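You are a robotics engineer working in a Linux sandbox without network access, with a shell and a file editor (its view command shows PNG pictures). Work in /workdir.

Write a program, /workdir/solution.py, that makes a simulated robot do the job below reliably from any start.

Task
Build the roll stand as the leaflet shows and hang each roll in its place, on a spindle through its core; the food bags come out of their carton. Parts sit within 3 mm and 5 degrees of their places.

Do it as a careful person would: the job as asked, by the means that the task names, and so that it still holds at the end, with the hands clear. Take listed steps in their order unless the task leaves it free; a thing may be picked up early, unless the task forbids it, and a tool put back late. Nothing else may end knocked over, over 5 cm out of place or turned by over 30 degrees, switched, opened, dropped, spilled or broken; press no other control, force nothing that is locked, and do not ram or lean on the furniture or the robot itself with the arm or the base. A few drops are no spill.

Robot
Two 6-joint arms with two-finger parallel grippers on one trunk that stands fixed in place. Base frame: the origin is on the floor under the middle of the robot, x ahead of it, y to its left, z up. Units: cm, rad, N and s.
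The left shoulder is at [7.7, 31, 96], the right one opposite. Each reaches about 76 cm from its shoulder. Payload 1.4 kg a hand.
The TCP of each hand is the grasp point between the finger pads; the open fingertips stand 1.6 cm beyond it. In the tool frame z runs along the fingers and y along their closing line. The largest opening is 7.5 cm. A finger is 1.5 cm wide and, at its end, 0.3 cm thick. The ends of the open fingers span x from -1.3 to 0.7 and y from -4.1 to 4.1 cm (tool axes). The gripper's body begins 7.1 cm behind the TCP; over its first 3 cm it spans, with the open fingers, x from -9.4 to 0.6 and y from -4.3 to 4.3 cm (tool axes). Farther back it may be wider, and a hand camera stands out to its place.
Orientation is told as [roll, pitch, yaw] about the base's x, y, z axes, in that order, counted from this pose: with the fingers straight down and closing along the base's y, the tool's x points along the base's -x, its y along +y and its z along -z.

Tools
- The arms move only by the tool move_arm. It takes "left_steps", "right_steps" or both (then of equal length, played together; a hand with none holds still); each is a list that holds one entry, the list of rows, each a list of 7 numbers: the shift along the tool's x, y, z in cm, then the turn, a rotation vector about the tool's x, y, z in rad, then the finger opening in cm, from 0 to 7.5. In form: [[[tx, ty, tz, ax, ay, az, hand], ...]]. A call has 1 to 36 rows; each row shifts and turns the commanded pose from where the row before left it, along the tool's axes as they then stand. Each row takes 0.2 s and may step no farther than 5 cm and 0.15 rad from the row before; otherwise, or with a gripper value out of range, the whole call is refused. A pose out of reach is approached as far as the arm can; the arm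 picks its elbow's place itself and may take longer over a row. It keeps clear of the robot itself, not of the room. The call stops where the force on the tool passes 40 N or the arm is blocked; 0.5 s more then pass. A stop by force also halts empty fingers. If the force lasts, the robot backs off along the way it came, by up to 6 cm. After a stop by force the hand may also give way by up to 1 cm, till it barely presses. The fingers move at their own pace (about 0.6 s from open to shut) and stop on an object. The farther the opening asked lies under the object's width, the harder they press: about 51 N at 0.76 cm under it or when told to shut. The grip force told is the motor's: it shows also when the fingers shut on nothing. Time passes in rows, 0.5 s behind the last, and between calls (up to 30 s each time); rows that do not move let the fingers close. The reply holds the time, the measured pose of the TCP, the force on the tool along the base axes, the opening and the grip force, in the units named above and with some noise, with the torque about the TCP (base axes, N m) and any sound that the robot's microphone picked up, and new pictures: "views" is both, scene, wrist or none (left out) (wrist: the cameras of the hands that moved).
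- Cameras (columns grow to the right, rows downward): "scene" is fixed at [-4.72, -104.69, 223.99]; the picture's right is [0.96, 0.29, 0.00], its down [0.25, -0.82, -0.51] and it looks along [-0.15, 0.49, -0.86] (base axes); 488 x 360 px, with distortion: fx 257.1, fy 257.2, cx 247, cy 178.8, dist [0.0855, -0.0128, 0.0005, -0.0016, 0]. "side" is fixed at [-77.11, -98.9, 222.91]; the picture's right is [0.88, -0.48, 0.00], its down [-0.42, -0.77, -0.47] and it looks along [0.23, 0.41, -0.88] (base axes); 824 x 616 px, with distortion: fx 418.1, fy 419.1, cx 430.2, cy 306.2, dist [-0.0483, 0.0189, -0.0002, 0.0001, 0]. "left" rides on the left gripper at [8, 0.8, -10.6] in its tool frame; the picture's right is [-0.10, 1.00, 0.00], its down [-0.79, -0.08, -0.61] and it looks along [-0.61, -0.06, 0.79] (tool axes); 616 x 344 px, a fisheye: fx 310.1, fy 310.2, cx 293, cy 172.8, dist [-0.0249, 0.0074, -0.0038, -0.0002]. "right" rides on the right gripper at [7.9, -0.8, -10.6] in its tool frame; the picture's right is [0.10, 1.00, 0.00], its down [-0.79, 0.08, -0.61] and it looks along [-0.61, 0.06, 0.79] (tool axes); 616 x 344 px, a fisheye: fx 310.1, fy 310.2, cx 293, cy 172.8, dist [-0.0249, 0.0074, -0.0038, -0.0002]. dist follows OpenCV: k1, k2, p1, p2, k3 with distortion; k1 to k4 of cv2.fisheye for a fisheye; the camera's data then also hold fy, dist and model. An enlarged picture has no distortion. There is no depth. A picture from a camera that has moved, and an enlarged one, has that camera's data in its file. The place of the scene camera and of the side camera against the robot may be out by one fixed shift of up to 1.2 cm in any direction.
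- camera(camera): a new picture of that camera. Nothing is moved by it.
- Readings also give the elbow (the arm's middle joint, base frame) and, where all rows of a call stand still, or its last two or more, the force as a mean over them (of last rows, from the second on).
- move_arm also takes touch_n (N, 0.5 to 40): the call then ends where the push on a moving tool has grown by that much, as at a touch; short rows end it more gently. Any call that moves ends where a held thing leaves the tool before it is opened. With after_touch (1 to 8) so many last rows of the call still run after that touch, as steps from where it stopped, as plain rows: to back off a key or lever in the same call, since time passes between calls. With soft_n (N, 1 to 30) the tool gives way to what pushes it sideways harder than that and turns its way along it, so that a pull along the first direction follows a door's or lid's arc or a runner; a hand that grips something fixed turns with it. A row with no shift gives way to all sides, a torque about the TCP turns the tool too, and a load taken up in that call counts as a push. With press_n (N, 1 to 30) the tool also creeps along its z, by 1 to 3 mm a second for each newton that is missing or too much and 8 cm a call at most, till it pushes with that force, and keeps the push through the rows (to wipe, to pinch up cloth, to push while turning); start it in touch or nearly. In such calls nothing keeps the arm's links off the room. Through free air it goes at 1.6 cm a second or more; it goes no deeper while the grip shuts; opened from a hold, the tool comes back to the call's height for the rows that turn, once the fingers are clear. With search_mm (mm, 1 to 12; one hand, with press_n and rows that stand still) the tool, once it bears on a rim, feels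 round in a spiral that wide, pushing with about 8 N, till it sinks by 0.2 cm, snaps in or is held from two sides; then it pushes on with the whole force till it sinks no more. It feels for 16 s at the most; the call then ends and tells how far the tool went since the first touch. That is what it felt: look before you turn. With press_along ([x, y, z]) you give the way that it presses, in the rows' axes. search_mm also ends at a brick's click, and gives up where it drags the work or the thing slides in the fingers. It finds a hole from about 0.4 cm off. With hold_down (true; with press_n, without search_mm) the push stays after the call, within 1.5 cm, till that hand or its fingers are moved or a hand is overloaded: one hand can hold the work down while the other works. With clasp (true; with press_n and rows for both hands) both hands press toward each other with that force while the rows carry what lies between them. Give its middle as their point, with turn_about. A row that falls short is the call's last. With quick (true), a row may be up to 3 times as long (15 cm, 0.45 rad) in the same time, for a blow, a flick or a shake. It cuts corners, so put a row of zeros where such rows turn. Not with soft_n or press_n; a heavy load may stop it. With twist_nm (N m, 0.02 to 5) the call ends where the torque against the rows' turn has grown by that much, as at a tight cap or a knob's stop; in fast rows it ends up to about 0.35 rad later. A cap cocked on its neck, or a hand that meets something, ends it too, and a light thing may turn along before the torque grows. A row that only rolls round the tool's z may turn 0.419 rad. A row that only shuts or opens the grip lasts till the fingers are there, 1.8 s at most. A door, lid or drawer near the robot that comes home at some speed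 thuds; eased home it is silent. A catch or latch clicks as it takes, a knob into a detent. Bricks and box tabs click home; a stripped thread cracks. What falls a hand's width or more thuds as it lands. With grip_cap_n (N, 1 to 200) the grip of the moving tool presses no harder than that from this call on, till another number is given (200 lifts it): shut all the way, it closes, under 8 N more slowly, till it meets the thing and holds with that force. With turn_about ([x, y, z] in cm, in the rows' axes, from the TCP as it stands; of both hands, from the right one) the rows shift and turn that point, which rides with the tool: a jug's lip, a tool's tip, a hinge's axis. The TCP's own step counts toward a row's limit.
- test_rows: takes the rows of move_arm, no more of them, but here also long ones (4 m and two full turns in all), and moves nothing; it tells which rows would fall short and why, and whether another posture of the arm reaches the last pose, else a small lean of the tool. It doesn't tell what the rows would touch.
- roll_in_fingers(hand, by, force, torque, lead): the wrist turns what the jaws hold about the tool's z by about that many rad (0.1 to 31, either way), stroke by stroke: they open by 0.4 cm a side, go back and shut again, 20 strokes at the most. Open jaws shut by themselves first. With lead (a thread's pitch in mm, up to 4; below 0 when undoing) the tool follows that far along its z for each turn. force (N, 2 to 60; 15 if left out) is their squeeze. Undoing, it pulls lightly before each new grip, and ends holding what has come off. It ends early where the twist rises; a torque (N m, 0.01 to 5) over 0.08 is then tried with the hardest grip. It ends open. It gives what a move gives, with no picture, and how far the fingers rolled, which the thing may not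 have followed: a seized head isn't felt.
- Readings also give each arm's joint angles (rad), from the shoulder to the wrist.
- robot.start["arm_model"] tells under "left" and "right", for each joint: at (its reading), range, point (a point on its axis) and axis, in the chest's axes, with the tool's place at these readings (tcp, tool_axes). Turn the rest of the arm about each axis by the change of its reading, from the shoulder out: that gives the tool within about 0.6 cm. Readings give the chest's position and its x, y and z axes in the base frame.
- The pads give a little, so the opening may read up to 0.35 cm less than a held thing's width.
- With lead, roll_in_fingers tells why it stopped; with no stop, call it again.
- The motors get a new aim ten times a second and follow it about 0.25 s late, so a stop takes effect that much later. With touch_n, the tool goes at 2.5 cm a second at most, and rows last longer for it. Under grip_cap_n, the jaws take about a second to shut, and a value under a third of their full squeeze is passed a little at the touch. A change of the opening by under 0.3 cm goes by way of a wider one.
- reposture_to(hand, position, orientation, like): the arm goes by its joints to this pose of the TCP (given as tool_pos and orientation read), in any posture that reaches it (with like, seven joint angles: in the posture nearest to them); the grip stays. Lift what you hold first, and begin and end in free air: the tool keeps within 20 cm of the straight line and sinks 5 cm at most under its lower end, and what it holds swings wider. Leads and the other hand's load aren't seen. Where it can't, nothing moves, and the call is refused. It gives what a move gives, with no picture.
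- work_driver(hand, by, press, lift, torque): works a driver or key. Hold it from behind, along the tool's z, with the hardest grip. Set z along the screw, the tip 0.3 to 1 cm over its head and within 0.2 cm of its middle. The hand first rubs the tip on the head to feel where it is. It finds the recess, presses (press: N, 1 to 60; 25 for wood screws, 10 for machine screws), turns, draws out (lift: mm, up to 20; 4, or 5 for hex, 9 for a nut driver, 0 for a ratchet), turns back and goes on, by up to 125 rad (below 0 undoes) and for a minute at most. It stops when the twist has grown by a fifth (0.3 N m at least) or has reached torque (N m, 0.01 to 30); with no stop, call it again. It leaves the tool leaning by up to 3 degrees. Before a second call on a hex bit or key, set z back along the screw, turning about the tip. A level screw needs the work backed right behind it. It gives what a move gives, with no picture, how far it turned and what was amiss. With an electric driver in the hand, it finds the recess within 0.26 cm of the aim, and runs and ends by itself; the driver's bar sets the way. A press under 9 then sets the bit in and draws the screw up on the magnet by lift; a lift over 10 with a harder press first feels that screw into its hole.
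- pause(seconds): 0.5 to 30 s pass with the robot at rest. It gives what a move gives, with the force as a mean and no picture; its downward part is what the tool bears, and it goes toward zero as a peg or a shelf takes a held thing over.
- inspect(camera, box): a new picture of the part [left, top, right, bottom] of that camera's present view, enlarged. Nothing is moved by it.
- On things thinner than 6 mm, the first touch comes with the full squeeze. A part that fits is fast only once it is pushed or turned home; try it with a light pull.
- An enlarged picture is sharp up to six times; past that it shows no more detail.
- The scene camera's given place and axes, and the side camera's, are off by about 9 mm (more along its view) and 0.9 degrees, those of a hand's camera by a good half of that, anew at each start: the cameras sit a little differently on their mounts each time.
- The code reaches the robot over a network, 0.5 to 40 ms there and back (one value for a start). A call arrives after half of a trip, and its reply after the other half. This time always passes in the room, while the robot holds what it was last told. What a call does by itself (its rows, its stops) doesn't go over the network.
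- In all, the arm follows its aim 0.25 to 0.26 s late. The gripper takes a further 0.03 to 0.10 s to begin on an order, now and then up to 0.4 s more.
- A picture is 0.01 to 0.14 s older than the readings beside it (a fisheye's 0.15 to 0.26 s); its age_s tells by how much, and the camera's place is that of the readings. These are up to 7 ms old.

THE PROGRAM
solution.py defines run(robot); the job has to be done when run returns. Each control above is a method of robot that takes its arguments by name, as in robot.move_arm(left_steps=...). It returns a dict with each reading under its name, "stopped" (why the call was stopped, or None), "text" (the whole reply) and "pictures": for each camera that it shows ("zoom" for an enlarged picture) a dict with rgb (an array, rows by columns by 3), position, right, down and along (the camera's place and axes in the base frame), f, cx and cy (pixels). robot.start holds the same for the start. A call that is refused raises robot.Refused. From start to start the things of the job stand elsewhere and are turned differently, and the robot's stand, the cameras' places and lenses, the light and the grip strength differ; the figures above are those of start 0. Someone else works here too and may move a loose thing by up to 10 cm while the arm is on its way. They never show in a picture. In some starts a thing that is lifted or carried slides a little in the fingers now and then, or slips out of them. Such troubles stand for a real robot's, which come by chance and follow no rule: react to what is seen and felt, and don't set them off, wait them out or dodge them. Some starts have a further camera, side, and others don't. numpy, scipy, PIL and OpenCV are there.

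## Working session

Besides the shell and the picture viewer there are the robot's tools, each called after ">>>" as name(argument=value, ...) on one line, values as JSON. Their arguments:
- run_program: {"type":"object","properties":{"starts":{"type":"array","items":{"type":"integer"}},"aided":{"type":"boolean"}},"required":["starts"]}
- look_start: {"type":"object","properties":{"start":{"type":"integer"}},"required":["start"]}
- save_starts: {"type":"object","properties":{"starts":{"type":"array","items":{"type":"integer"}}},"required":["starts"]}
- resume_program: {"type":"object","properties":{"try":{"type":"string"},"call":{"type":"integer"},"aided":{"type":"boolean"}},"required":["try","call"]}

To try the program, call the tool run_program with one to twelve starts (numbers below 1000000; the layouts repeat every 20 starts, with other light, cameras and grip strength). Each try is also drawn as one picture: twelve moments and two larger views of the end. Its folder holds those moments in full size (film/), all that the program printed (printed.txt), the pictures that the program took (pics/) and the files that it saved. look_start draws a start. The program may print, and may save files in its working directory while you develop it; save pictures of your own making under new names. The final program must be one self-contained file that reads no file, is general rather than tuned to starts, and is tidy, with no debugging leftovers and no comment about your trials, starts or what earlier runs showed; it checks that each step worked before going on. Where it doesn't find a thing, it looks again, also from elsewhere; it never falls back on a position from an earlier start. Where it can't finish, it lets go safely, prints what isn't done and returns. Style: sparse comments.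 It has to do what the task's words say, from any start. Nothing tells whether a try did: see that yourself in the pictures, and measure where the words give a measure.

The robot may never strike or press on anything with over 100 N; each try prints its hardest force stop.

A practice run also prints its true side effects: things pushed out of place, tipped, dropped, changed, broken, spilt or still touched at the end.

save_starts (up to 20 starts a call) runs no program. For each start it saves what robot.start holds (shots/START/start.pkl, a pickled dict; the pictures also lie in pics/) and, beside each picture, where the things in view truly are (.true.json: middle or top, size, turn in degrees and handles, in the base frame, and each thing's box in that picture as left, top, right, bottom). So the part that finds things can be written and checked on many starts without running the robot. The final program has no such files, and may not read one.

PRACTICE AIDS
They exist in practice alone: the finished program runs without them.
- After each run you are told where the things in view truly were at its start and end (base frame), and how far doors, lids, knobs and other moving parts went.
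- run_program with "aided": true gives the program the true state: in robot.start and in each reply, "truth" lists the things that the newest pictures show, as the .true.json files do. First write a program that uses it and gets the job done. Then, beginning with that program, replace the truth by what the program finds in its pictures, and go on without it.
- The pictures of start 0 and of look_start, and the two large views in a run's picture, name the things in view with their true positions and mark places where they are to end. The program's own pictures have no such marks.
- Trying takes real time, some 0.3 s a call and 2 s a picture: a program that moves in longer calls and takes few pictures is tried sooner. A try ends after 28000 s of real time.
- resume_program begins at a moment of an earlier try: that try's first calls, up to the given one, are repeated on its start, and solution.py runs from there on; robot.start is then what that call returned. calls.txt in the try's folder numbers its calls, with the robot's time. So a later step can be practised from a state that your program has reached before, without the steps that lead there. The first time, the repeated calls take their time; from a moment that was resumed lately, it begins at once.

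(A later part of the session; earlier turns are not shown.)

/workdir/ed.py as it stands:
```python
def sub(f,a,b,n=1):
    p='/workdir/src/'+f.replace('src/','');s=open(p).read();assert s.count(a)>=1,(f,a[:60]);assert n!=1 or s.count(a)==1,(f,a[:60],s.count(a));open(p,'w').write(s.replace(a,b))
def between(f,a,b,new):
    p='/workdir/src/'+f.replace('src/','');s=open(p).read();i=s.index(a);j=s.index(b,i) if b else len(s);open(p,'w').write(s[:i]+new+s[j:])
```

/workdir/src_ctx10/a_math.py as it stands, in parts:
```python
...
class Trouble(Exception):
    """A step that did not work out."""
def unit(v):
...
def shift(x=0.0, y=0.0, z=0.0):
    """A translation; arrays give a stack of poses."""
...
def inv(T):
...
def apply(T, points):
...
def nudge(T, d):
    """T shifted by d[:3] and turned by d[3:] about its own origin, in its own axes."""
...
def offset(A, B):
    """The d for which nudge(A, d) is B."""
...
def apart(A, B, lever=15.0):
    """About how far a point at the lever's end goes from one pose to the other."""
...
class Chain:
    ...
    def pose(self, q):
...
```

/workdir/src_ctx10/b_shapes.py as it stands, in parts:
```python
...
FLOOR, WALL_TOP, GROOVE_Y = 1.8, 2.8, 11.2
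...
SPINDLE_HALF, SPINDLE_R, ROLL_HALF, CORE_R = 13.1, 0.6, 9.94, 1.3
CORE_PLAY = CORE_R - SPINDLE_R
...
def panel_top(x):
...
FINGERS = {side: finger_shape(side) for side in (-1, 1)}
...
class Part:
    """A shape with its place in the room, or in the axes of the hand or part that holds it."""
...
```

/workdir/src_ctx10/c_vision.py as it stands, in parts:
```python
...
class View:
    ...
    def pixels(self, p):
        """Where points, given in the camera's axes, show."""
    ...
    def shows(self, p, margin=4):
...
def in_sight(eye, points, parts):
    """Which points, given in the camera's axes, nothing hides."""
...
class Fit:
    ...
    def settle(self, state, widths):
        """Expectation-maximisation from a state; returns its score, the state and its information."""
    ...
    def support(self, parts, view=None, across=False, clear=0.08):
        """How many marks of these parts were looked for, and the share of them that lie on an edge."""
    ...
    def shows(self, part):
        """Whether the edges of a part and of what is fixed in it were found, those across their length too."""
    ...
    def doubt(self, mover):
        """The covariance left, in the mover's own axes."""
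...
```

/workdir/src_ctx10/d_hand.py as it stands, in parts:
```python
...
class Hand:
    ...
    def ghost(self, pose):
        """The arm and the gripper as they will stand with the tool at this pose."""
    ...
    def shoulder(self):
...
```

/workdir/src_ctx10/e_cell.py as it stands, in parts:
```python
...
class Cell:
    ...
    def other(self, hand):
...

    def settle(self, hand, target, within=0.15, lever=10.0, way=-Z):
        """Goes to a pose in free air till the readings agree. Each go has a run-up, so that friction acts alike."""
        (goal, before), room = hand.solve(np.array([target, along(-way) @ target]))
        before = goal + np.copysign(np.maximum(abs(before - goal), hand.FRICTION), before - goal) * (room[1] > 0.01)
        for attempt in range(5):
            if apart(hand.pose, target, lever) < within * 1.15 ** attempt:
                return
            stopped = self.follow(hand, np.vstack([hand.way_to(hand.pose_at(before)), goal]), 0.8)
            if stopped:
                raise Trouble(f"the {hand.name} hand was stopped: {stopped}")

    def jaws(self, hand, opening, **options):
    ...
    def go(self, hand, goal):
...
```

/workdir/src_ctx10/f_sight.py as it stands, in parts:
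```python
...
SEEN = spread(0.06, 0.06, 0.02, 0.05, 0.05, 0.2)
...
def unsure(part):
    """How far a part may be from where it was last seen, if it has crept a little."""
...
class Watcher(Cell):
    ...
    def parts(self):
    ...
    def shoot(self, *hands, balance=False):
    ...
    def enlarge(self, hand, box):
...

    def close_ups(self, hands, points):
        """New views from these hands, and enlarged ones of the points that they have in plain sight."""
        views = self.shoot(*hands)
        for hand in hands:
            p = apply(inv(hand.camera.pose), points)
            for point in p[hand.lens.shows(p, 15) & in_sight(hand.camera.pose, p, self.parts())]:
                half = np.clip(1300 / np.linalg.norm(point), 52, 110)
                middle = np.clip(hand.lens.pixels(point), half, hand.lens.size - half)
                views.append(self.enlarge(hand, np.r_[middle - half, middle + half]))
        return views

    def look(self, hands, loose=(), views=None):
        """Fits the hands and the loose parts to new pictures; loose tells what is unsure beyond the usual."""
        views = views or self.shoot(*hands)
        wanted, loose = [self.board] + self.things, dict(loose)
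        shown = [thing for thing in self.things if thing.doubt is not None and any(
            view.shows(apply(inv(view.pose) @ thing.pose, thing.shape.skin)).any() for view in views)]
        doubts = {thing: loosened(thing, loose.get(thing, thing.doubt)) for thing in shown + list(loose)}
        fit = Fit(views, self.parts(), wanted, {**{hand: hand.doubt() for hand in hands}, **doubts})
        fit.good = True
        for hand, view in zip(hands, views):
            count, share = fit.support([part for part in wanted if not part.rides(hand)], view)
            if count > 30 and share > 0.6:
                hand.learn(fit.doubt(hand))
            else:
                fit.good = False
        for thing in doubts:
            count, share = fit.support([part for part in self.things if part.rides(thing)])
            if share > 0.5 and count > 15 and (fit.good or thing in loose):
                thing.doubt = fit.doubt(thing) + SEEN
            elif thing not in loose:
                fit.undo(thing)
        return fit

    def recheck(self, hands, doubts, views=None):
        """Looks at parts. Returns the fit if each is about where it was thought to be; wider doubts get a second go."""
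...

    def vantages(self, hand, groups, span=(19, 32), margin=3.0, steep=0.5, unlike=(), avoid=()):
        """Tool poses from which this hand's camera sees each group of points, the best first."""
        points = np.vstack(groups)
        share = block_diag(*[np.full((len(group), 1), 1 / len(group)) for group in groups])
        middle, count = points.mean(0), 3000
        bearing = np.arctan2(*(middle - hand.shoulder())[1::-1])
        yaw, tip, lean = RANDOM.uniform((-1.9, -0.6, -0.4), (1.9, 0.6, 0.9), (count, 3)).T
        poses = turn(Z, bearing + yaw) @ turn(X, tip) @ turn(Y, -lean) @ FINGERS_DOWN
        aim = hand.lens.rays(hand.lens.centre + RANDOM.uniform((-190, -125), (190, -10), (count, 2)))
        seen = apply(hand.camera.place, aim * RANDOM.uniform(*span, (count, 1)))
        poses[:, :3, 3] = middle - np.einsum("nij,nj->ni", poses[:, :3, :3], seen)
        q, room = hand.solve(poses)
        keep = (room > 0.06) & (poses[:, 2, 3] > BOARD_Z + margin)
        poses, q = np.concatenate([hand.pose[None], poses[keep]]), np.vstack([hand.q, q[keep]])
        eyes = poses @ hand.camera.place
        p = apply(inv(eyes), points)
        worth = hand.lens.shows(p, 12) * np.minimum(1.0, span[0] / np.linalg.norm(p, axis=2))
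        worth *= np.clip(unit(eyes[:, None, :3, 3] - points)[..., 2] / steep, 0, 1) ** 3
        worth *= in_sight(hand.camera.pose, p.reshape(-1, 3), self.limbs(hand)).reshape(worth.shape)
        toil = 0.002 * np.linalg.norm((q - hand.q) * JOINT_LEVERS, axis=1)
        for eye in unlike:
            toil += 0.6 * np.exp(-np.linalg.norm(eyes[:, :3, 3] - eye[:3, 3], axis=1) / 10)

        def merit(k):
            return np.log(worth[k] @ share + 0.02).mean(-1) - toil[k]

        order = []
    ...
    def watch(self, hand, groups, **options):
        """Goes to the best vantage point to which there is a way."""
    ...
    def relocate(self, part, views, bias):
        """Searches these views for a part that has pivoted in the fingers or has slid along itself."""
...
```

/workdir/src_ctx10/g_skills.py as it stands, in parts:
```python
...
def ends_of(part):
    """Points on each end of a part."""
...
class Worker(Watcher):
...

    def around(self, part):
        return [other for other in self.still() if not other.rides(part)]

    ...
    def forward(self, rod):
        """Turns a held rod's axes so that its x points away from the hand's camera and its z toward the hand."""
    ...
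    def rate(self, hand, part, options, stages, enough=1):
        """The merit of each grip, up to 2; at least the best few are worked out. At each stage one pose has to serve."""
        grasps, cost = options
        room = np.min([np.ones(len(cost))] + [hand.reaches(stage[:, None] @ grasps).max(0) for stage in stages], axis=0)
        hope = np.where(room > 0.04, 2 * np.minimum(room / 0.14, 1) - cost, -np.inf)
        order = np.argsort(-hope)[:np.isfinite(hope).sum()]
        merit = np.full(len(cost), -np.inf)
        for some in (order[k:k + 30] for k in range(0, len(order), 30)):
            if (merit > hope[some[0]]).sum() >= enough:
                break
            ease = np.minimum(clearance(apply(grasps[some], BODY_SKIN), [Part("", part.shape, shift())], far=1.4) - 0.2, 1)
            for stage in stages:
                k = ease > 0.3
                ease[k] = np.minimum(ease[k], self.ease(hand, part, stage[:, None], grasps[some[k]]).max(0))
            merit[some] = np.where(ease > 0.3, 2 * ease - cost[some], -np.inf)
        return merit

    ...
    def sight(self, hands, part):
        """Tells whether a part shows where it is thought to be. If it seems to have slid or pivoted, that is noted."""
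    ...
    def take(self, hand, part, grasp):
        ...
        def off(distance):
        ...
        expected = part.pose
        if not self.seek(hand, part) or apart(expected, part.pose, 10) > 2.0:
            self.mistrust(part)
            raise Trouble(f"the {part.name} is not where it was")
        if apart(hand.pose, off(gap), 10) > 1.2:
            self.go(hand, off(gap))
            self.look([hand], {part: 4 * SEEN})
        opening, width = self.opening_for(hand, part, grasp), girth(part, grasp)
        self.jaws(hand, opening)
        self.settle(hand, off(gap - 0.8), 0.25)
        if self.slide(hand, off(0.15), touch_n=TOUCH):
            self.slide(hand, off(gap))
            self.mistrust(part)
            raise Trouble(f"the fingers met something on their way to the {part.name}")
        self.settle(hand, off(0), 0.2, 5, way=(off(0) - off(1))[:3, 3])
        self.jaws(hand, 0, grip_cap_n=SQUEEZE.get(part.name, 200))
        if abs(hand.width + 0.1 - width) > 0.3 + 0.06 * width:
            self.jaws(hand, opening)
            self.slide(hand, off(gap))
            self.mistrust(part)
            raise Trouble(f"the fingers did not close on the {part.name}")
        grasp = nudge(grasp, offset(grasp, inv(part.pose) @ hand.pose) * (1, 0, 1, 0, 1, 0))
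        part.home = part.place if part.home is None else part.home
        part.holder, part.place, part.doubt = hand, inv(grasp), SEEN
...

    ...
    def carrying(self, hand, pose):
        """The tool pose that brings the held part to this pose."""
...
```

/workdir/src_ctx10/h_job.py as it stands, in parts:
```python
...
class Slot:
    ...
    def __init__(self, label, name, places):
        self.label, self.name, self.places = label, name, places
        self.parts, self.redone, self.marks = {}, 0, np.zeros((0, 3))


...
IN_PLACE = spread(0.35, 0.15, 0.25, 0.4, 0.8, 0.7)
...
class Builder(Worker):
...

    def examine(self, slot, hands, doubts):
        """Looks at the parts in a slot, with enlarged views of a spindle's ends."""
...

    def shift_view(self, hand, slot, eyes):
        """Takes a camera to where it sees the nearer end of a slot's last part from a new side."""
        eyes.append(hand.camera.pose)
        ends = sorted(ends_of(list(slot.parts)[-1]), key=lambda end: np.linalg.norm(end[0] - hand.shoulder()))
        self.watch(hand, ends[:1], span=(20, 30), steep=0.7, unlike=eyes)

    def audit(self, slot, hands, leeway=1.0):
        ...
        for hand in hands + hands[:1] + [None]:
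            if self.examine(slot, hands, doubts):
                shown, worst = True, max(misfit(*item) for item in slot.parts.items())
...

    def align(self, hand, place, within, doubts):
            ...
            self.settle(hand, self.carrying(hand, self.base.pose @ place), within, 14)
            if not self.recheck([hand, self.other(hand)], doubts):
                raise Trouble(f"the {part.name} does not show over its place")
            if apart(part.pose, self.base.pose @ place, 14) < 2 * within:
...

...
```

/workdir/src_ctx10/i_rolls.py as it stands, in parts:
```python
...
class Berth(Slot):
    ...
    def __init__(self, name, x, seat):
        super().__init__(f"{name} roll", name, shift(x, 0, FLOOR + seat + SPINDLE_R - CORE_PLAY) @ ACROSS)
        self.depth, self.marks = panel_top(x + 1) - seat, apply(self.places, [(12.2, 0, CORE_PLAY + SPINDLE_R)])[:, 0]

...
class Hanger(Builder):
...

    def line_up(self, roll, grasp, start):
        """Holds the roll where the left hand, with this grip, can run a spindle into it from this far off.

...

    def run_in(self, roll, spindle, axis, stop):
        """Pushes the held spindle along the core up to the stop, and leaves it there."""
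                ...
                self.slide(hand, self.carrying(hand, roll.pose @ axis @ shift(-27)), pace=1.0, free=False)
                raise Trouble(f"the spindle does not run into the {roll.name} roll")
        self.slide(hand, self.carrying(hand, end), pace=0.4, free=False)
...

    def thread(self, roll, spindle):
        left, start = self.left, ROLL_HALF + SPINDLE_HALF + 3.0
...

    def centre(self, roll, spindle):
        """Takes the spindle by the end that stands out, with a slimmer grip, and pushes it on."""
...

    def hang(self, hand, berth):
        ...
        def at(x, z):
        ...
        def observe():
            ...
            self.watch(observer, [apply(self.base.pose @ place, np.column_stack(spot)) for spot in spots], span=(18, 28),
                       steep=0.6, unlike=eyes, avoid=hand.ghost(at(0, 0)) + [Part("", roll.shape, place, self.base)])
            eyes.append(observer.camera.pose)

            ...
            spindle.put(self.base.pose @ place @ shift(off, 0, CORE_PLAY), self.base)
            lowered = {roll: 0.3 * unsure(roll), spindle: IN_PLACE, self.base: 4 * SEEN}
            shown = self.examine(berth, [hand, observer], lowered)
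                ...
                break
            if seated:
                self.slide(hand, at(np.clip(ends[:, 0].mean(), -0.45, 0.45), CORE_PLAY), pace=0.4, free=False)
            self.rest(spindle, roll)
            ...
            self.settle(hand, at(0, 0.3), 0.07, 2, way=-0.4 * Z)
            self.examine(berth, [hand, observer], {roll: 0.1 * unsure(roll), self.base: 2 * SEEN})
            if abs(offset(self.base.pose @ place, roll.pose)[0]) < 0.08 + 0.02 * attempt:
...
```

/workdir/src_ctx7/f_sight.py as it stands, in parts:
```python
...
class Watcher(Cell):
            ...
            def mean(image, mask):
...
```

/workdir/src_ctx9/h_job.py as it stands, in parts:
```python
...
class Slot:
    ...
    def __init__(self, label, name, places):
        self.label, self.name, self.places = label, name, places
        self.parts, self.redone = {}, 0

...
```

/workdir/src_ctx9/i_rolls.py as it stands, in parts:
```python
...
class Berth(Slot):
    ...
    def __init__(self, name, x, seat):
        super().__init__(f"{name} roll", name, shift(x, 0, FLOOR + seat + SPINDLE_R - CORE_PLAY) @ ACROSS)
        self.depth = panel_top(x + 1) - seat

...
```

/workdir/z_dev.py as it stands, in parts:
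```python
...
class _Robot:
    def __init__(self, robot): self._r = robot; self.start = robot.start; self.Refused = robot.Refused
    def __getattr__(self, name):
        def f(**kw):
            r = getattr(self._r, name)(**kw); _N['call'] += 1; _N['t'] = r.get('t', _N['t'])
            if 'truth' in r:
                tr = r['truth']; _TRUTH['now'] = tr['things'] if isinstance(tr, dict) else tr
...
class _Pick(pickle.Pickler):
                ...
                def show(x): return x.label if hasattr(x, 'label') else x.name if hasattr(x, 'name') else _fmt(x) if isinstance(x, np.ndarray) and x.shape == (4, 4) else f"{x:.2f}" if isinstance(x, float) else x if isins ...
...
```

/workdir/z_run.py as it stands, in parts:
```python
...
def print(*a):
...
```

View /workdir/v/a.png

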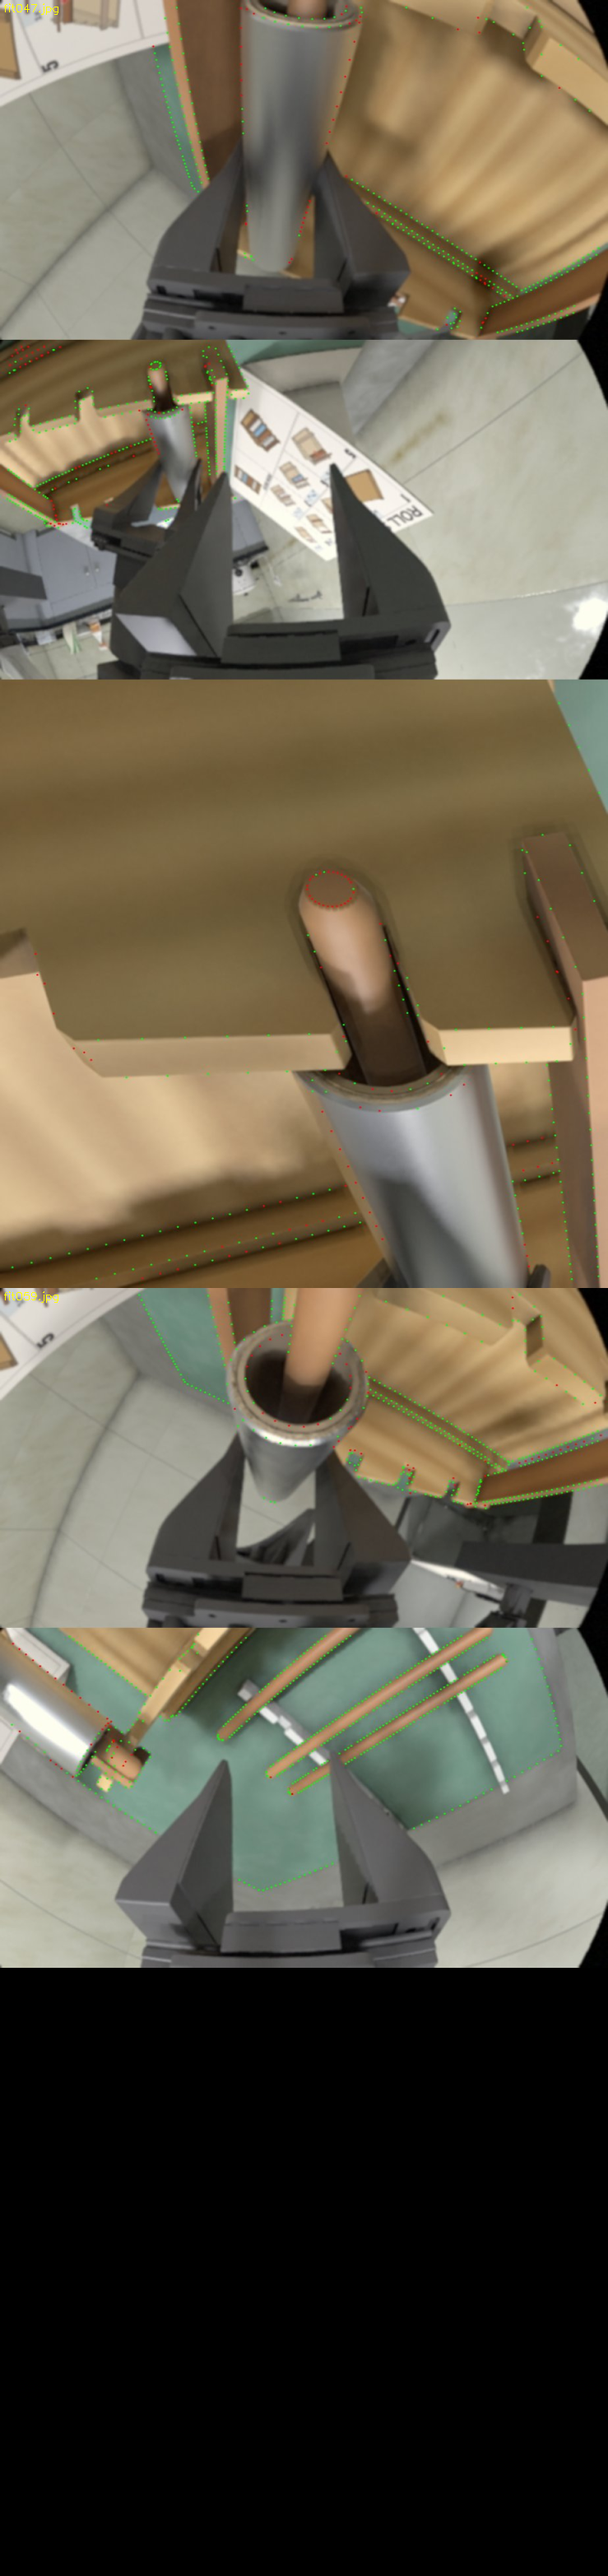

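```bash
cd /workdir && sed -n 1,217p src/b_shapes.py | cut -c1-150 | sed -n 95,217p; python3 lg.py 026_start73 0 338 | grep -v MOVED | cut -c1-150 | tail -75
```

```text
        xs = np.linspace(-1, 1, int(self.half * 3 / min(1.0, self.radius))) * (self.half - self.taper - 0.3)
        facing = np.arctan2(eye[2], eye[1])
        aside = np.arccos(min(1.0, self.radius / np.hypot(eye[1], eye[2])))
        sides = [np.c_[xs, np.tile(self.radius * np.array([np.cos(a), np.sin(a)]), (len(xs), 1))]
                 for a in (facing - aside, facing + aside)]
        return np.vstack(sides + [self.rims]), np.vstack([np.tile(X, (2 * len(xs), 1)), unit(np.cross(X, self.rims))])


class Roll(Rod):
    """Its ends show the card of the core, and the hole in it."""

    def __init__(self, radius, colour):
        super().__init__(ROLL_HALF, radius, colour)
        self.rims = np.vstack([self.rims, rings([(-ROLL_HALF, CORE_R), (ROLL_HALF, CORE_R)], 24)])

    def cast(self, eye, rays):
        index, far, colour, normal = super().cast(eye, rays)
        hit = eye + rays[index] * np.minimum(far, 999)[:, None]
        end = np.where(np.hypot(hit[:, 1], hit[:, 2]) < CORE_R, HOLE, CARD)
        return index, far, np.where(abs(normal[:, 0]) > 0.9, end, colour), normal


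def panel_top(x):
    return 8.78 + 0.2157 * x


def panel_shape():
    slots = sorted([(x, 0.46, z) for x, z in zip((-RAIL_X, RAIL_X), RAIL_SEATS)]
                   + [(x, 0.7, z) for x, z in zip(SPINDLE_X, SPINDLE_SEATS)])
    solids, foot = [], [(-14, 0.35), (-13.75, 0), (-14, panel_top(-14))]
    for x, half, seat in slots:
        a, b = x - half, x + half
        solids.append(foot + [(a, 0), (a, panel_top(a) - 0.33), (a - 0.2, panel_top(a - 0.2))])
        solids.append([(a, 0), (b, 0), (b, seat), (a, seat)])
        foot = [(b, 0), (b, panel_top(b) - 0.25), (b + 0.2, panel_top(b + 0.2))]
    solids.append(foot + [(13.75, 0), (14, 0.35), (14, panel_top(14))])
    return Shape([(slab(s, 0.5), WOOD) for s in solids])


def rail_shape():
    a, b = GROOVE_Y - 0.57, GROOVE_Y + 0.57
    middle = [(s * x, z) for s in (-1, 1) for x, z in ((a - 0.2, 0), (a, 0.3), (a, 3.2))]
    end = [[(a, NOTCH), (b, NOTCH), (b, 3.2), (a, 3.2)], [(b, 0.3), (b + 0.2, 0), (13, 0), (13, 3.2), (b, 3.2)]]
    return Shape([(slab(middle, 0.4), BROWN)] + [(slab(p, 0.4) * (s, 1, 1), BROWN) for p in end for s in (-1, 1)])


def base_shape():
    plate, inner, outer, end = 1.55, 0.54, 1.48, 14.2
    solids = [box(-14.76, 14.76, -13.06, 13.06, 0.25, plate)]
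    wall = [(inner, plate), (outer, plate), (outer, WALL_TOP), (inner + 0.18, WALL_TOP), (inner, WALL_TOP - 0.2)]
    for y, s in itertools.product((-GROOVE_Y, GROOVE_Y), (-1, 1)):
        solids.append(slab(wall, end)[:, [1, 0, 2]] * (1, s, 1) + (0, y, 0))
        solids.append(box(s * end, s * 14.76, y - outer, y + outer, plate, WALL_TOP))
    solids += [box(-end, end, y - inner, y + inner, plate, FLOOR) for y in (-GROOVE_Y, GROOVE_Y)]
    return Shape([(s, WOOD) for s in solids])


# Where the board's racks hold the parts, across the board from the middle of the base's place.
RACK_SPINDLES, RACK_RAILS, RACK_PANELS = (17.9, 21.2, 24.5, 27.8), (31.1, 34.9), (38.7, 42.5)
CRADLES = {"brown": -18.8, "blue": -26.1, "silver": -33.4, "white": -40.7}


def rack_shape():
    gaps = [(y, 0.75) for y in RACK_SPINDLES] + [(y, 0.55) for y in RACK_RAILS] + [(y, 0.65) for y in RACK_PANELS]
    cuts = [16.4] + [y + s * half for y, half in gaps for s in (-1, 1)] + [43.9]
    return Shape([(box(x - 0.4, x + 0.4, a, b, 0, 2), GREY)
                  for x in (-7.5, 7.5) for a, b in zip(cuts[::2], cuts[1::2])], spacing=0.8)


def finger_shape(side):
    """A finger in the tool's axes with its pad at y = 0, from sections (z, far x, thickness)."""
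    sections = [(1.6, -0.87, 0.27), (0.6, -1.84, 0.48), (-1.2, -2.93, 0.8), (-4.8, -6.0, 2.35), (-5.6, -9.4, 2.45),
                (-7.1, -9.4, 2.45)]
    cuts = [np.array([(x, side * y, z) for x in (far, 0.45) for y in (0.02, thick)]) for z, far, thick in sections]
    shape = Shape([(np.vstack(pair), DARK) for pair in zip(cuts, cuts[1:])], spacing=0.15)
    shape.edge_marks = shape.edge_marks[shape.edge_marks[:, 2] > -3.8]
    return shape


def upright(radius, x, y, z0, z1):
    return rings([(z0, radius), (z1, radius)], 12)[:, [1, 2, 0]] + (x, y, 0)


def plain(colour, *solids, spacing=9.0):
    """A shape that is in the way, but whose edges are not looked for."""
    return Shape([(points, colour) for points in solids], marked=False, spacing=spacing)


BASE, PANEL, RAIL, RACK = base_shape(), panel_shape(), rail_shape(), rack_shape()
SPINDLE = Rod(SPINDLE_HALF, SPINDLE_R, BROWN, taper=0.55)
ROLLS = {"silver": Roll(1.75, GREY), "brown": Roll(2.15, BROWN), "blue": Roll(1.8, BLUE), "white": Roll(2.0, GREY)}
CHOCKS = plain(GREY, *[box(x - 1, x + 1, -0.25, 0.25, 0, 0.5) + (0, CRADLES[name] + side * ROLLS[name].radius, 0)
                       for name in ("brown", "blue", "silver") for x in (-7, 7) for side in (-1, 1)])
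CARTON = Shape([(box(-10.75, 10.25, -2.7, 2.7, 0, 5.2), GREY),
                (slab([(-10.75, 5.2), (-6.4, 7.2), (-6.37, 7.13), (-10.6, 5.2)], 2.7), BLUE)])
BOARD = Shape([(box(-17.5, 38.5, -45, 45, -1.2, 0), GREEN)], spacing=1.2)
LEAFLET = plain(GREY, slab([(18.6, 0), (38, 0), (38, 26.5)], 21) + (0, -22, 0))
TABLE = plain(GREY, box(-21, 48, -64, 60, -5, TABLE_Z - BOARD_Z))
WALL = plain(OTHER, box(-60, 60, 60, 70, -5, 90))
TRUNK = plain(DARK, box(-16, 16, -44, 44, 79, 85.5), upright(6, 6, 30, 85, 101), upright(6, 6, -30, 85, 101),
              upright(4, -3, 0, 85, 160))
FINGERS = {side: finger_shape(side) for side in (-1, 1)}
PALM = plain(DARK, box(-9.4, 0.6, -4.4, 4.4, -10.1, -5.9), upright(3.3, -4.4, 0, -21, -10.1), spacing=1.0)
CAMERA = plain(DARK, box(6.5, 10.3, -2.3, 2.3, -13.8, -9.6), box(-1, 8, -1.5, 1.5, -16, -12.5), spacing=1.0)


class Part:
    """A shape with its place in the room, or in the axes of the hand or part that holds it."""

    def __init__(self, name, shape, place, holder=None):
        self.name, self.shape, self.place, self.holder = name, shape, place, holder
        self.doubt, self.home = None, None

    @property
    def pose(self):
        return self.place if self.holder is None else self.holder.pose @ self.place

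    def put(self, pose, holder=None):
        self.holder, self.place = holder, pose if holder is None else inv(holder.pose) @ pose

    def rides(self, other):
        """Whether this part goes along when the other part or hand moves."""
        return self is other or (self.holder is not None and self.holder.rides(other))
406 EXAM silver True 4 silver -0.07 sd 0.02
412 EXAM silver True 4 silver -0.08 sd 0.02 spindle 0.13 sd 0.03
412 STEP t=870
412 TAKE right brown x-3.0 z0.3 l0.4 s0.0
421 TAKE left spindle x-12.3 z0.4 l0.6 s0.0
431 thread brown spindle
445 hang right brown roll
455 EXAM brown True 3 brown 0.03 sd 0.06 spindle 0.22 sd 0.19
463 EXAM brown True 3 brown 0.03 sd 0.06 spindle 0.17 sd 0.19
471 EXAM brown True 3 brown 0.01 sd 0.05 spindle -0.04 sd 0.19
476 EXAM brown True 3 brown -0.20 sd 0.06
480 EXAM brown True 3 brown 0.06 sd 0.05
485 EXAM brown True 3 brown 0.18 sd 0.06 spindle -0.28 sd 0.07
489 EXAM brown True 4 brown 0.10 sd 0.02 spindle -0.38 sd 0.02
494 EXAM brown True 5 brown 0.10 sd 0.02 spindle -0.37 sd 0.02
499 EXAM brown True 5 brown 0.13 sd 0.02 spindle -0.36 sd 0.03
499 PRINT Setback: the brown roll does not sit in its place.
499 RECOVER 1 t=1035
504 STEP t=1048
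504 TAKE right brown x-3.0 z0.3 l0.4 s-0.4
516 hang right brown roll
524 EXAM brown True 3 brown 0.35 sd 0.02 spindle 0.18 sd 0.04
534 EXAM brown True 3 brown 0.22 sd 0.02 spindle -0.14 sd 0.04
541 EXAM brown True 3 brown -0.21 sd 0.03 spindle -0.26 sd 0.04
549 EXAM brown True 3 brown 0.22 sd 0.02 spindle 0.07 sd 0.04
556 EXAM brown True 3 brown 0.02 sd 0.02
562 EXAM brown True 4 brown 0.03 sd 0.02 spindle 0.07 sd 0.02
562 STEP t=1135
562 TAKE right blue x-3.0 z0.3 l0.4 s0.0
572 TAKE left spindle x-12.3 z0.4 l0.6 s0.0
582 thread blue spindle
596 hang right blue roll
609 EXAM blue True 3 blue 0.15 sd 0.04 spindle 0.11 sd 0.14
616 EXAM blue True 3 blue -0.02 sd 0.04 spindle -0.03 sd 0.14
623 EXAM blue True 4 blue -0.15 sd 0.03
631 EXAM blue True 4 blue -0.00 sd 0.03
637 EXAM blue True 4 blue 0.21 sd 0.05 spindle -0.12 sd 0.05
641 EXAM blue True 4 blue 0.08 sd 0.02 spindle -0.22 sd 0.02
646 EXAM blue True 5 blue 0.08 sd 0.02 spindle -0.21 sd 0.02
651 EXAM blue True 5 blue 0.14 sd 0.02 spindle -0.22 sd 0.03
651 PRINT Setback: the blue roll does not sit in its place.
651 RECOVER 1 t=1297
654 RELOCATE base (0,0,0|0,0,0) -> True -> True
654 STEP t=1302
654 TAKE right blue x-3.0 z0.3 l0.4 s-0.4
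665 hang right blue roll
675 EXAM blue True 3 blue 0.07 sd 0.02 spindle 0.08 sd 0.02
682 EXAM blue True 3 blue -0.08 sd 0.02
688 EXAM blue True 4 blue -0.03 sd 0.01 spindle 0.09 sd 0.02
688 STEP t=1365
688 TAKE right white x-3.0 z0.3 l0.2 s0.0
692 RELOCATE white (0,0,0|0,0,0) -> False
694 RELOCATE white (0,0,0|0,0,0) -> False
696 RELOCATE white (0,0,0|0,0,0) -> False
698 RELOCATE white (0,0,0|0,0,0) -> False
700 RELOCATE white (0,0,0|0,0,0) -> False -> False
700 forget white
700 PRINT Setback: the white is not where it was.
700 RECOVER 1 t=1408
706 FOUND white (-10.4,-57,0.8|0,0,36)
706 STEP t=1421
706 TAKE right white x-3.0 z0.3 l0.2 s0.0
715 TAKE left spindle x-12.3 z0.4 l0.7 s-0.3
724 thread white spindle
738 hang right white roll
748 EXAM white True 3 white 0.15 sd 0.03 spindle 0.31 sd 0.16
757 EXAM white True 3 white -0.05 sd 0.03 spindle 0.11 sd 0.17
762 EXAM white True 3 white -0.01 sd 0.04
769 EXAM white True 5 white 0.14 sd 0.04 spindle -0.01 sd 0.02
769 STEP t=1549
773 EXAM white True 5 white 0.14 sd 0.04 spindle -0.01 sd 0.02
776 EXAM blue True 4 blue -0.03 sd 0.11 spindle 0.16 sd 0.16
778 EXAM brown True 3 brown -0.02 sd 0.05 spindle 0.23 sd 0.14
780 EXAM silver True 3 silver -0.11 sd 0.06 spindle 0.22 sd 0.12
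786 PRINT The stand is built and the rolls hang.
```

```bash
cd /workdir && sed -n 1,94p src/b_shapes.py | cut -c1-150 | sed -n 18,75p; python3 -c "
from dev import *
s=FINGERS[1].skin; print(len(s)); print(s[s[:,2]>-1.5].round(2).tolist())"; grep -n "MOVED.*\(white\|food\)" runs/026_start73/log.txt | head; python3 lg.py 026_start66 1 | grep -n "Setback\|TAKE left rail" | head -20
```

```text
def slab(profile, half):
    """An (x, z) outline drawn out along y."""
    return np.array([(x, y, z) for x, z in profile for y in (-half, half)])


def rings(stations, n=20):
    a = np.arange(n) * 2 * np.pi / n
    return np.vstack([np.c_[np.full(n, x), r * np.cos(a), r * np.sin(a)] for x, r in stations])


class Shape:
    """Convex solids of known colour, with marks along their edges."""

    def __init__(self, solids, marked=True, spacing=0.6):
        self.colours = np.array([colour for _, colour in solids])
        self.boxes = np.array([(p.min(0), p.max(0)) for p, _ in solids])
        self.low, self.high = self.boxes[:, 0].min(0), self.boxes[:, 1].max(0)
        faces, edges, corners = [], [], []
        for points, _ in solids:
            hull = ConvexHull(points)
            corners += [points, points[hull.simplices].mean(1)]
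            faces.append(np.unique(hull.equations.round(6), axis=0))
            for i, near in enumerate(hull.neighbors):
                for k, j in enumerate(near):
                    if i < j and hull.equations[i, :3] @ hull.equations[j, :3] < 0.93:
                        edges.append(points[np.sort(np.delete(hull.simplices[i], k))])
        most = max(map(len, faces))
        self.planes = np.array([np.vstack([f, np.repeat(f[:1], most - len(f), 0)]) for f in faces])
        marks = []
        for a, b in edges:
            n = int(np.linalg.norm(b - a) / spacing + 0.3)
            marks += [np.r_[a + (b - a) * (k + 0.5) / n, unit(b - a)] for k in range(n)]
        marks = np.array(marks).reshape(-1, 6)
        marks = marks[np.sort(np.unique(marks[:, :3].round(2), axis=0, return_index=True)[1])]
        self.skin = np.vstack(corners[::2] + [marks[:, :3]] + corners[1::2])
        self.skin = self.skin[np.unique((self.skin / 0.9).round(), axis=0, return_index=True)[1]]
        self.edge_marks = marks if marked else marks[:0]

    def marks(self, eye):
        """Points on the edges and the edges' directions, as seen from eye."""
        return self.edge_marks[:, :3], self.edge_marks[:, 3:]

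    def cast(self, eye, rays):
        """For the rays that hit: their indices, distances, colours and face normals."""
        with np.errstate(divide="ignore", invalid="ignore"):
            t = (np.array([self.low, self.high]) - eye)[:, None] / rays
            index = np.flatnonzero((t.min(0).max(1) < t.max(0).min(1)) & (t.max(0).min(1) > 0))
            rate = np.einsum("nd,skd->nsk", rays[index], self.planes[..., :3], optimize=True)
            t = -(self.planes[..., :3] @ eye + self.planes[..., 3]) / rate
        enter = np.where(rate < 0, t, -np.inf)
        face, near = enter.argmax(2), enter.max(2)
        near[(near > np.where(rate >= 0, t, np.inf).min(2)) | (near < 0)] = np.inf
        solid = near.argmin(1)
        rows = np.arange(len(index))
        return index, near[rows, solid], self.colours[solid], self.planes[solid, face[rows, solid], :3]

    def distance(self, points):
140
[[-3.18, 0.02, -1.49], [-3.16, 0.92, -1.47], [-3.08, 0.02, -1.37], [-2.93, 0.02, -1.2], [-2.27, 0.02, -0.11], [-3.07, 0.87, -1.36], [-2.93, 0.8, -1.2], [-2.27, 0.61, -0.11], [-2.24, 0.02, -1.2], [-1.96, 0.02, 0.41], [-1.84, 0.02, 0.6], [-2.24, 0.8, -1.2], [-1.96, 0.51, 0.41], [-1.84, 0.48, 0.6], [-1.32, 0.02, -1.2], [-1.14, 0.02, 1.32], [-0.87, 0.02, 1.6], [-1.32, 0.8, -1.2], [-1.31, 0.48, 0.6], [0.45, 0.02, -1.42], [0.45, 0.02, -1.2], [0.45, 0.02, 0.38], [0.45, 0.02, 0.6], [0.45, 0.02, 1.6], [0.45, 0.89, -1.41], [0.45, 0.8, -1.2], [0.45, 0.52, 0.38], [0.45, 0.48, 0.6]]
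2643:c692     MOVED white food bag roll -10.5,-56.9,0.9 tilt 171 near -8.1,-51.9,0.8
3107:c766     MOVED white food bag roll -8.4,0,6.4 tilt 169 near -8.1,-51.9,0.8
128:86 TAKE left rail x-9.0 z2.1 l0.8 s0.0
135:98 PRINT Setback: the left hand was stopped: stopped in row 4 (left hand): the force on the tool passed its limit at 44 N (the readings are from after the stop); the commanded pose is now the measured
144:104 TAKE left rail x-9.0 z2.1 l0.8 s0.0
151:116 PRINT Setback: the left hand was stopped: stopped in row 4 (left hand): the force on the tool passed its limit at 43 N (the readings are from after the stop); the commanded pose is now the measure
160:122 TAKE left rail x-9.0 z2.1 l0.8 s0.0
167:133 PRINT Setback: the left hand was stopped: stopped in row 4 (left hand): the force on the tool passed its limit at 43 N (the readings are from after the stop); the commanded pose is now the measure
185:145 PRINT Setback: no hand can bring the rail to its place.
197:151 TAKE left rail x-9.0 z2.1 l0.8 s0.0
204:161 PRINT Setback: the left hand was stopped: stopped in row 4 (left hand): the force on the tool passed its limit at 43 N (the readings are from after the stop); the commanded pose is now the measure
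213:167 TAKE left rail x-9.0 z2.1 l0.8 s0.0
220:178 PRINT Setback: the left hand was stopped: stopped in row 4 (left hand): the force on the tool passed its limit at 44 N (the readings are from after the stop); the commanded pose is now the measure
229:184 TAKE left rail x-9.0 z2.1 l0.9 s0.0
248:214 TAKE left rail x0.3 z1.6 l-0.0 s1.6
277:243 TAKE left rail x0.0 z2.1 l0.2 s0.0
440:415 PRINT Setback: the spindle does not run into the blue roll.
```

```bash
cd /workdir && cat > e.py <<'EOF'
from ed import *
sub('b_shapes', '''    shape.edge_marks = shape.edge_marks[shape.edge_marks[:, 2] > -3.8]
''', '''    shape.edge_marks = shape.edge_marks[shape.edge_marks[:, 2] > -3.8]
    tip = [(-0.87, 1.6), (-0.43, 1.6), (0, 1.6), (0.45, 1.6), (0.45, 1.1), (0.45, -0.1), (0.45, -0.6), (-1.55, 0.9)]
    shape.skin = np.vstack([shape.skin, [(x, side * (0.6 - 0.2 * z), z) for x, z in tip]])
''')
sub('e_cell', 'def settle(self, hand, target, within=0.15, lever=10.0, way=-Z):', 'def settle(self, hand, target, within=0.15, lever=10.0, way=-Z, goes=5):')
sub('e_cell', 'for attempt in range(5):\n            if apart(hand.pose, target, lever)', 'for attempt in range(goes):\n            if apart(hand.pose, target, lever)')

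# zooms
between('f_sight', '    def close_ups(self', '    def look(self', '''    def close_ups(self, hands, rod):
        """New views from these hands, and enlarged ones of those ends of a rod that they have in sight."""
        views = self.shoot(*hands)
        for hand in hands:
            p = apply(inv(hand.camera.pose) @ rod.pose, [(-12.2, 0, 0), (12.2, 0, 0)])
            for point in p[hand.lens.shows(p, 15) & in_sight(hand.camera.pose, p - 0.7 * unit(p), self.parts())]:
                half = np.clip(1300 / np.linalg.norm(point), 52, 110)
                middle = np.clip(hand.lens.pixels(point), half, hand.lens.size - half)
                views.append(self.enlarge(hand, np.r_[middle - half, middle + half]))
        return views

''')
sub('f_sight', '''    def vantages(self, hand, groups, span=(19, 32), margin=3.0, steep=0.5, unlike=(), avoid=()):
        """Tool poses from which this hand's camera sees each group of points, the best first."""''',
'''    def examine(self, hands, doubts):
        """A recheck with enlarged views of the ends of the last rod among the parts."""
        rods = [part for part in doubts if isinstance(part.shape, Rod)]
        return self.recheck(hands, doubts, self.close_ups(hands, rods[-1]) if rods else None)

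    def vantages(self, hand, groups, span=(19, 32), margin=3.0, steep=0.5, across=0 * X, unlike=(), avoid=()):
        """Tool poses from which this hand's camera sees each group of points from above and across a line, the best first."""''')
sub('f_sight', '''        worth *= np.clip(unit(eyes[:, None, :3, 3] - points)[..., 2] / steep, 0, 1) ** 3
''', '''        sights = unit(eyes[:, None, :3, 3] - points)
        worth *= np.clip(sights[..., 2] / steep, 0, 1) ** 3 * (1 - (sights @ across) ** 2) ** 1.5
''')
between('h_job', '    def examine(self', '    def shift_view', '')
sub('h_job', 'self.parts, self.redone, self.marks = {}, 0, np.zeros((0, 3))', 'self.parts, self.redone = {}, 0')
sub('h_job', '''        ends = sorted(ends_of(list(slot.parts)[-1]), key=lambda end: np.linalg.norm(end[0] - hand.shoulder()))
        self.watch(hand, ends[:1], span=(20, 30), steep=0.7, unlike=eyes)''', '''        part = list(slot.parts)[-1]
        ends = sorted(ends_of(part), key=lambda end: np.linalg.norm(end[0] - hand.shoulder()))
        self.watch(hand, ends[:1], span=(20, 30), steep=0.7, across=part.pose[:3, 0], unlike=eyes)''')
sub('h_job', 'self.examine(slot, hands, doubts)', 'self.examine(hands, doubts)')
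sub('h_job', 'if not self.recheck([hand, self.other(hand)], doubts):\n                raise Trouble(f"the {part.name} does not show over', 'if not self.examine([hand, self.other(hand)], doubts):\n                raise Trouble(f"the {part.name} does not show over')
sub('i_rolls', "self.depth, self.marks = panel_top(x + 1) - seat, apply(self.places, [(12.2, 0, CORE_PLAY + SPINDLE_R)])[:, 0]", "self.depth = panel_top(x + 1) - seat")
sub('i_rolls', '''                       steep=0.6, unlike=eyes, avoid=hand.ghost(at(0, 0)) + [Part("", roll.shape, place, self.base)])''',
'''                       steep=0.6, across=self.base.pose[:3, 1], unlike=eyes,
                       avoid=hand.ghost(at(0, 0)) + [Part("", roll.shape, place, self.base)])''')
between('i_rolls', '            lowered = {roll', '            if seated:\n', '''            for again in (True, True, False):
                fit = self.examine([hand, observer], {roll: 0.3 * unsure(roll), spindle: IN_PLACE, self.base: 4 * SEEN})
                gauged = fit and fit.doubt(spindle)[0, 0] < 0.1 ** 2
                if gauged or not again:
                    break
                observe()
            ends = apply(inv(self.base.pose @ place) @ spindle.pose, [(-GROOVE_Y, 0, 0), (GROOVE_Y, 0, 0)]) - (0, 0, CORE_PLAY)
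            seated = fit and np.abs(ends[:, 1:]).max() < 0.55
            if seated and (not gauged or abs(ends[:, 0].mean()) < 0.11 + 0.02 * attempt):
                break
''')
sub('i_rolls', 'self.examine(berth, [hand, observer], {roll: 0.1', 'self.examine([hand, observer], {roll: 0.1')

# threading
between('i_rolls', '    def thread(self', '    def centre(self', '''    def aim(self, roll, spindle, place):
        """Brings the held spindle to this place before the core. Tells whether its tip shows in line with that."""
        self.go(self.left, self.carrying(self.left, roll.pose @ place))
        for _ in range(3):
            self.settle(self.left, self.carrying(self.left, roll.pose @ place), 0.25, 22)
            if not self.examine(self.hands, {roll: 0.25 * unsure(roll), spindle: 0.5 * unsure(spindle)}):
                return False
            if np.hypot(*apply(inv(roll.pose) @ spindle.pose, [SPINDLE_HALF, 0, 0])[1:]) < 0.35:
                break
        return True

    def thread(self, roll, spindle):
        start = ROLL_HALF + SPINDLE_HALF + 3.0
        self.forward(roll)
        self.forward(spindle)
        axis, stop = self.line_up(roll, inv(spindle.place), start)
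        for attempt in range(4):
            self.show(self.left, self.carrying(self.left, roll.pose @ axis @ shift(8 - start)))
            fit = self.recheck(self.hands, {roll: unsure(roll), spindle: unsure(spindle)})
            if not fit:
                self.review(roll, spindle)
            elif (attempt > 1 or fit.support([spindle])[0] > 45) and self.aim(roll, spindle, axis @ shift(-start)):
                return self.run_in(roll, spindle, axis, stop)
        raise Trouble(f"the {roll.name} roll or its spindle has shifted in the fingers")

''')
sub('i_rolls', '''    def line_up(self''', '''    def review(self, *parts):
        """Searches for parts that may have pivoted in the fingers."""
        views = self.look(self.hands).views
        for part in parts:
            self.relocate(part, views, 0.03)

    def line_up(self''')
sub('i_rolls', '''                raise Trouble(f"the spindle does not run into''', '''                self.show(hand, self.carrying(hand, roll.pose @ axis @ shift(-18)))
                self.review(roll, spindle)
                raise Trouble(f"the spindle does not run into''')

# failed grips
sub('g_skills', '''    def around(self, part):''', '''    def __init__(self, robot):
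        super().__init__(robot)
        self.spoilt = []

    def around(self, part):''')
sub('g_skills', '''        grasps, cost = options
        room''', '''        grasps, cost = options
        cost = cost + sum(0.8 * np.exp(-apart(part.pose @ grasps, tool, 5) / 1.5) for tool in self.spoilt)
        room''')
sub('g_skills', '''        self.jaws(hand, opening)
        self.settle(hand, off(gap - 0.8), 0.25)''', '''        self.spoilt.append(off(0))
        self.jaws(hand, opening)
        self.settle(hand, off(gap - 0.8), 0.25)''')
sub('g_skills', 'way=(off(0) - off(1))[:3, 3])', 'way=(off(0) - off(1))[:3, 3], goes=2)')
sub('g_skills', '''        grasp = nudge(grasp, offset(''', '''        self.spoilt.pop()
        grasp = nudge(grasp, offset(''')
EOF
python3 e.py; grep -n "examine\|EXAM" z_dev.py z_run.py; cat z_dev.py | cut -c1-220 | tail -45; cat smoke.py dry.sh
```

```text
z_dev.py:83:_ex=Job.examine
z_dev.py:86:    if slot in s.berths: log('    EXAM',slot.name,bool(r),len(r.views) if r else '',*[f"{p.name} {(inv(s.base.pose)@p.pose)[1,3]:.2f} sd {np.sqrt(r.doubt(p)[0,0]) if r else 0:.2f}" for p in doubts if p is not s.base])
z_dev.py:88:Job.examine=_exx
        return NotImplemented
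_blank = object.__new__
_SHAPES = {**{k: v for k, v in globals().items() if isinstance(v, Shape)}, **{'roll:' + k: v for k, v in ROLLS.items()}, **{f'finger:{k}': v for k, v in FINGERS.items()}}
def dump(name, o):
    with open(name + '.pkl', 'wb') as f: _Pick(f).dump(o)
_fit_init = Fit.__init__
def _fit(self, views, parts, wanted, doubts, *a, **k):
    t = time.time(); _N['look'] += 1; n = _N['look']
    if KEEP: dump(f"fit{n:03d}", dict(views=views, parts=parts, wanted=wanted, doubts=doubts))
    _fit_init(self, views, parts, wanted, doubts, *a, **k)
    if any(m.name == 'camera' and m.holder is None for m in doubts): _N['look'] -= 1; return
    log(f" fit{n} {time.time() - t:.1f}s", *[f"{c}:{s:.2f}" for c, s in (self.support(wanted, v) for v in views)])
    for m, o in zip(self.movers, self.origins):
        ps = [p for p in wanted if p.rides(m)] if isinstance(m, Part) else []
        sup = ' '.join(f"{c}:{s:.2f}" for c, s in (self.support(ps), self.support(ps, across=True))) if ps else ''
        minor = isinstance(m, Part) and m.doubt is not None and np.allclose(doubts[m], loosened(m, m.doubt))
        log(f"    {'~' if minor else '*'}{m.name} {_d(offset(o, m.place))} sd {_d(np.sqrt(np.diag(self.doubt(m))))} {sup}")
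    cv2.imwrite(f"fit{n:03d}.jpg", np.vstack([cv2.resize(i, (924, i.shape[0] * 924 // i.shape[1])) for i in (_overlay(v, parts, wanted) for v in views)]), [cv2.IMWRITE_JPEG_QUALITY, 85])
Fit.__init__ = _fit
KEEP = True
def _trace(cls, *names):
    for name in names:
        def wrap_(f, name=name):
            def g(self, *a, **k):
                def show(x): return x.label if hasattr(x, 'label') else x.name if hasattr(x, 'name') else _fmt(x) if isinstance(x, np.ndarray) and x.shape == (4, 4) else f"{x:.2f}" if isinstance(x, float) else x if isins
                log(name, *map(show, a), {kk: show(v) for kk, v in k.items()} or '')
                try: r = f(self, *a, **k)
                except Trouble as e:
                    log('  !!', name, e); raise
                if name in ('settle', 'slide', 'go'):
                    h = a[0]; tg = [x for x in a[1:] if isinstance(x, np.ndarray)][-1]
                    log('    ->', r or '', 'off', _d(offset(tg, h.pose) @ block_diag(tg[:3, :3].T, tg[:3, :3].T)), 'F', _v(h.force, 0), 'w', h.width)
                elif name == 'jaws': log('    -> w', a[0].width)
                elif isinstance(r, (float, bool, str, int, np.bool_)): log('    ->', round(r, 2) if isinstance(r, float) else r, *([_fmt(a[0].place)] if name == 'try_place' else []))
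                return r
            return g
        if hasattr(cls, name): setattr(cls, name, wrap_(getattr(cls, name)))
_trace(Job,'go','park','calibrate','find_board','watch','slide','settle','jaws','find','scan','try_place','let_go','insert','align','fill','recheck','rise',
       'lift','put_down','put_back','show','line_up','run_in','thread','centre','hang','unpack','move_carton','load','enter','audit','seek','sight','forget','locate')
_ex=Job.examine
def _exx(s,slot,hands,doubts):
    r=_ex(s,slot,hands,doubts)
    if slot in s.berths: log('    EXAM',slot.name,bool(r),len(r.views) if r else '',*[f"{p.name} {(inv(s.base.pose)@p.pose)[1,3]:.2f} sd {np.sqrt(r.doubt(p)[0,0]) if r else 0:.2f}" for p in doubts if p is not s.base])
    return r
Job.examine=_exx
"""runs solution.py against a robot that always answers with the start's readings, for a few calls"""
import pickle,runpy,os,sys
os.makedirs('/tmp/smoke',exist_ok=True);os.chdir('/tmp/smoke')
class Robot:
    class Refused(Exception): pass
    start=pickle.load(open('/workdir/shots/0/start.pkl','rb'));n=0
    def __getattr__(s,name):
        def f(**k):
            Robot.n+=1
            if Robot.n>7: raise SystemExit('smoke ok')
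            r=dict(s.start);r['stopped']=None;r['text']='';r['pictures']={**r['pictures'],'zoom':r['pictures']['left']};return r
        return f
runpy.run_path('/workdir/solution.py')['run'](Robot())
#!/bin/bash
a=("$@"); [ $# = 0 ] && a=($(seq 0 19)); n=$(( (${#a[@]}+1)/2 ))
(OMP_NUM_THREADS=1 python3 t_job.py ${a[@]:0:$n} > v/o1.txt 2>&1 & OMP_NUM_THREADS=1 python3 t_job.py ${a[@]:$n} > v/o2.txt 2>&1; wait); cat v/o1.txt v/o2.txt | sed 's/-0.0/0/g; s/l0\./l./g; s/ off0.0//g; s/ off0 / /g'Traceback (most recent call last):
  File "/workdir/e.py", line 2, in <module>
    sub('b_shapes', '''    shape.edge_marks = shape.edge_marks[shape.edge_marks[:, 2] > -3.8]
    ~~~^^^^^^^^^^^^^^^^^^^^^^^^^^^^^^^^^^^^^^^^^^^^^^^^^^^^^^^^^^^^^^^^^^^^^^^^^^^^^^^^^^^^^^
    ''', '''    shape.edge_marks = shape.edge_marks[shape.edge_marks[:, 2] > -3.8]
    ^^^^^^^^^^^^^^^^^^^^^^^^^^^^^^^^^^^^^^^^^^^^^^^^^^^^^^^^^^^^^^^^^^^^^^^^^^^^^^
        tip = [(-0.87, 1.6), (-0.43, 1.6), (0, 1.6), (0.45, 1.6), (0.45, 1.1), (0.45, -0.1), (0.45, -0.6), (-1.55, 0.9)]
        ^^^^^^^^^^^^^^^^^^^^^^^^^^^^^^^^^^^^^^^^^^^^^^^^^^^^^^^^^^^^^^^^^^^^^^^^^^^^^^^^^^^^^^^^^^^^^^^^^^^^^^^^^^^^^^^^
        shape.skin = np.vstack([shape.skin, [(x, side * (0.6 - 0.2 * z), z) for x, z in tip]])
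        ^^^^^^^^^^^^^^^^^^^^^^^^^^^^^^^^^^^^^^^^^^^^^^^^^^^^^^^^^^^^^^^^^^^^^^^^^^^^^^^^^^^^^^
    ''')
    ^^^^
  File "/workdir/ed.py", line 2, in sub
    p='/workdir/src/'+f.replace('src/','');s=open(p).read();assert s.count(a)>=1,(f,a[:60]);assert n!=1 or s.count(a)==1,(f,a[:60],s.count(a));open(p,'w').write(s.replace(a,b))
                                             ~~~~^^^
FileNotFoundError: [Errno 2] No such file or directory: '/workdir/src/b_shapes'
```

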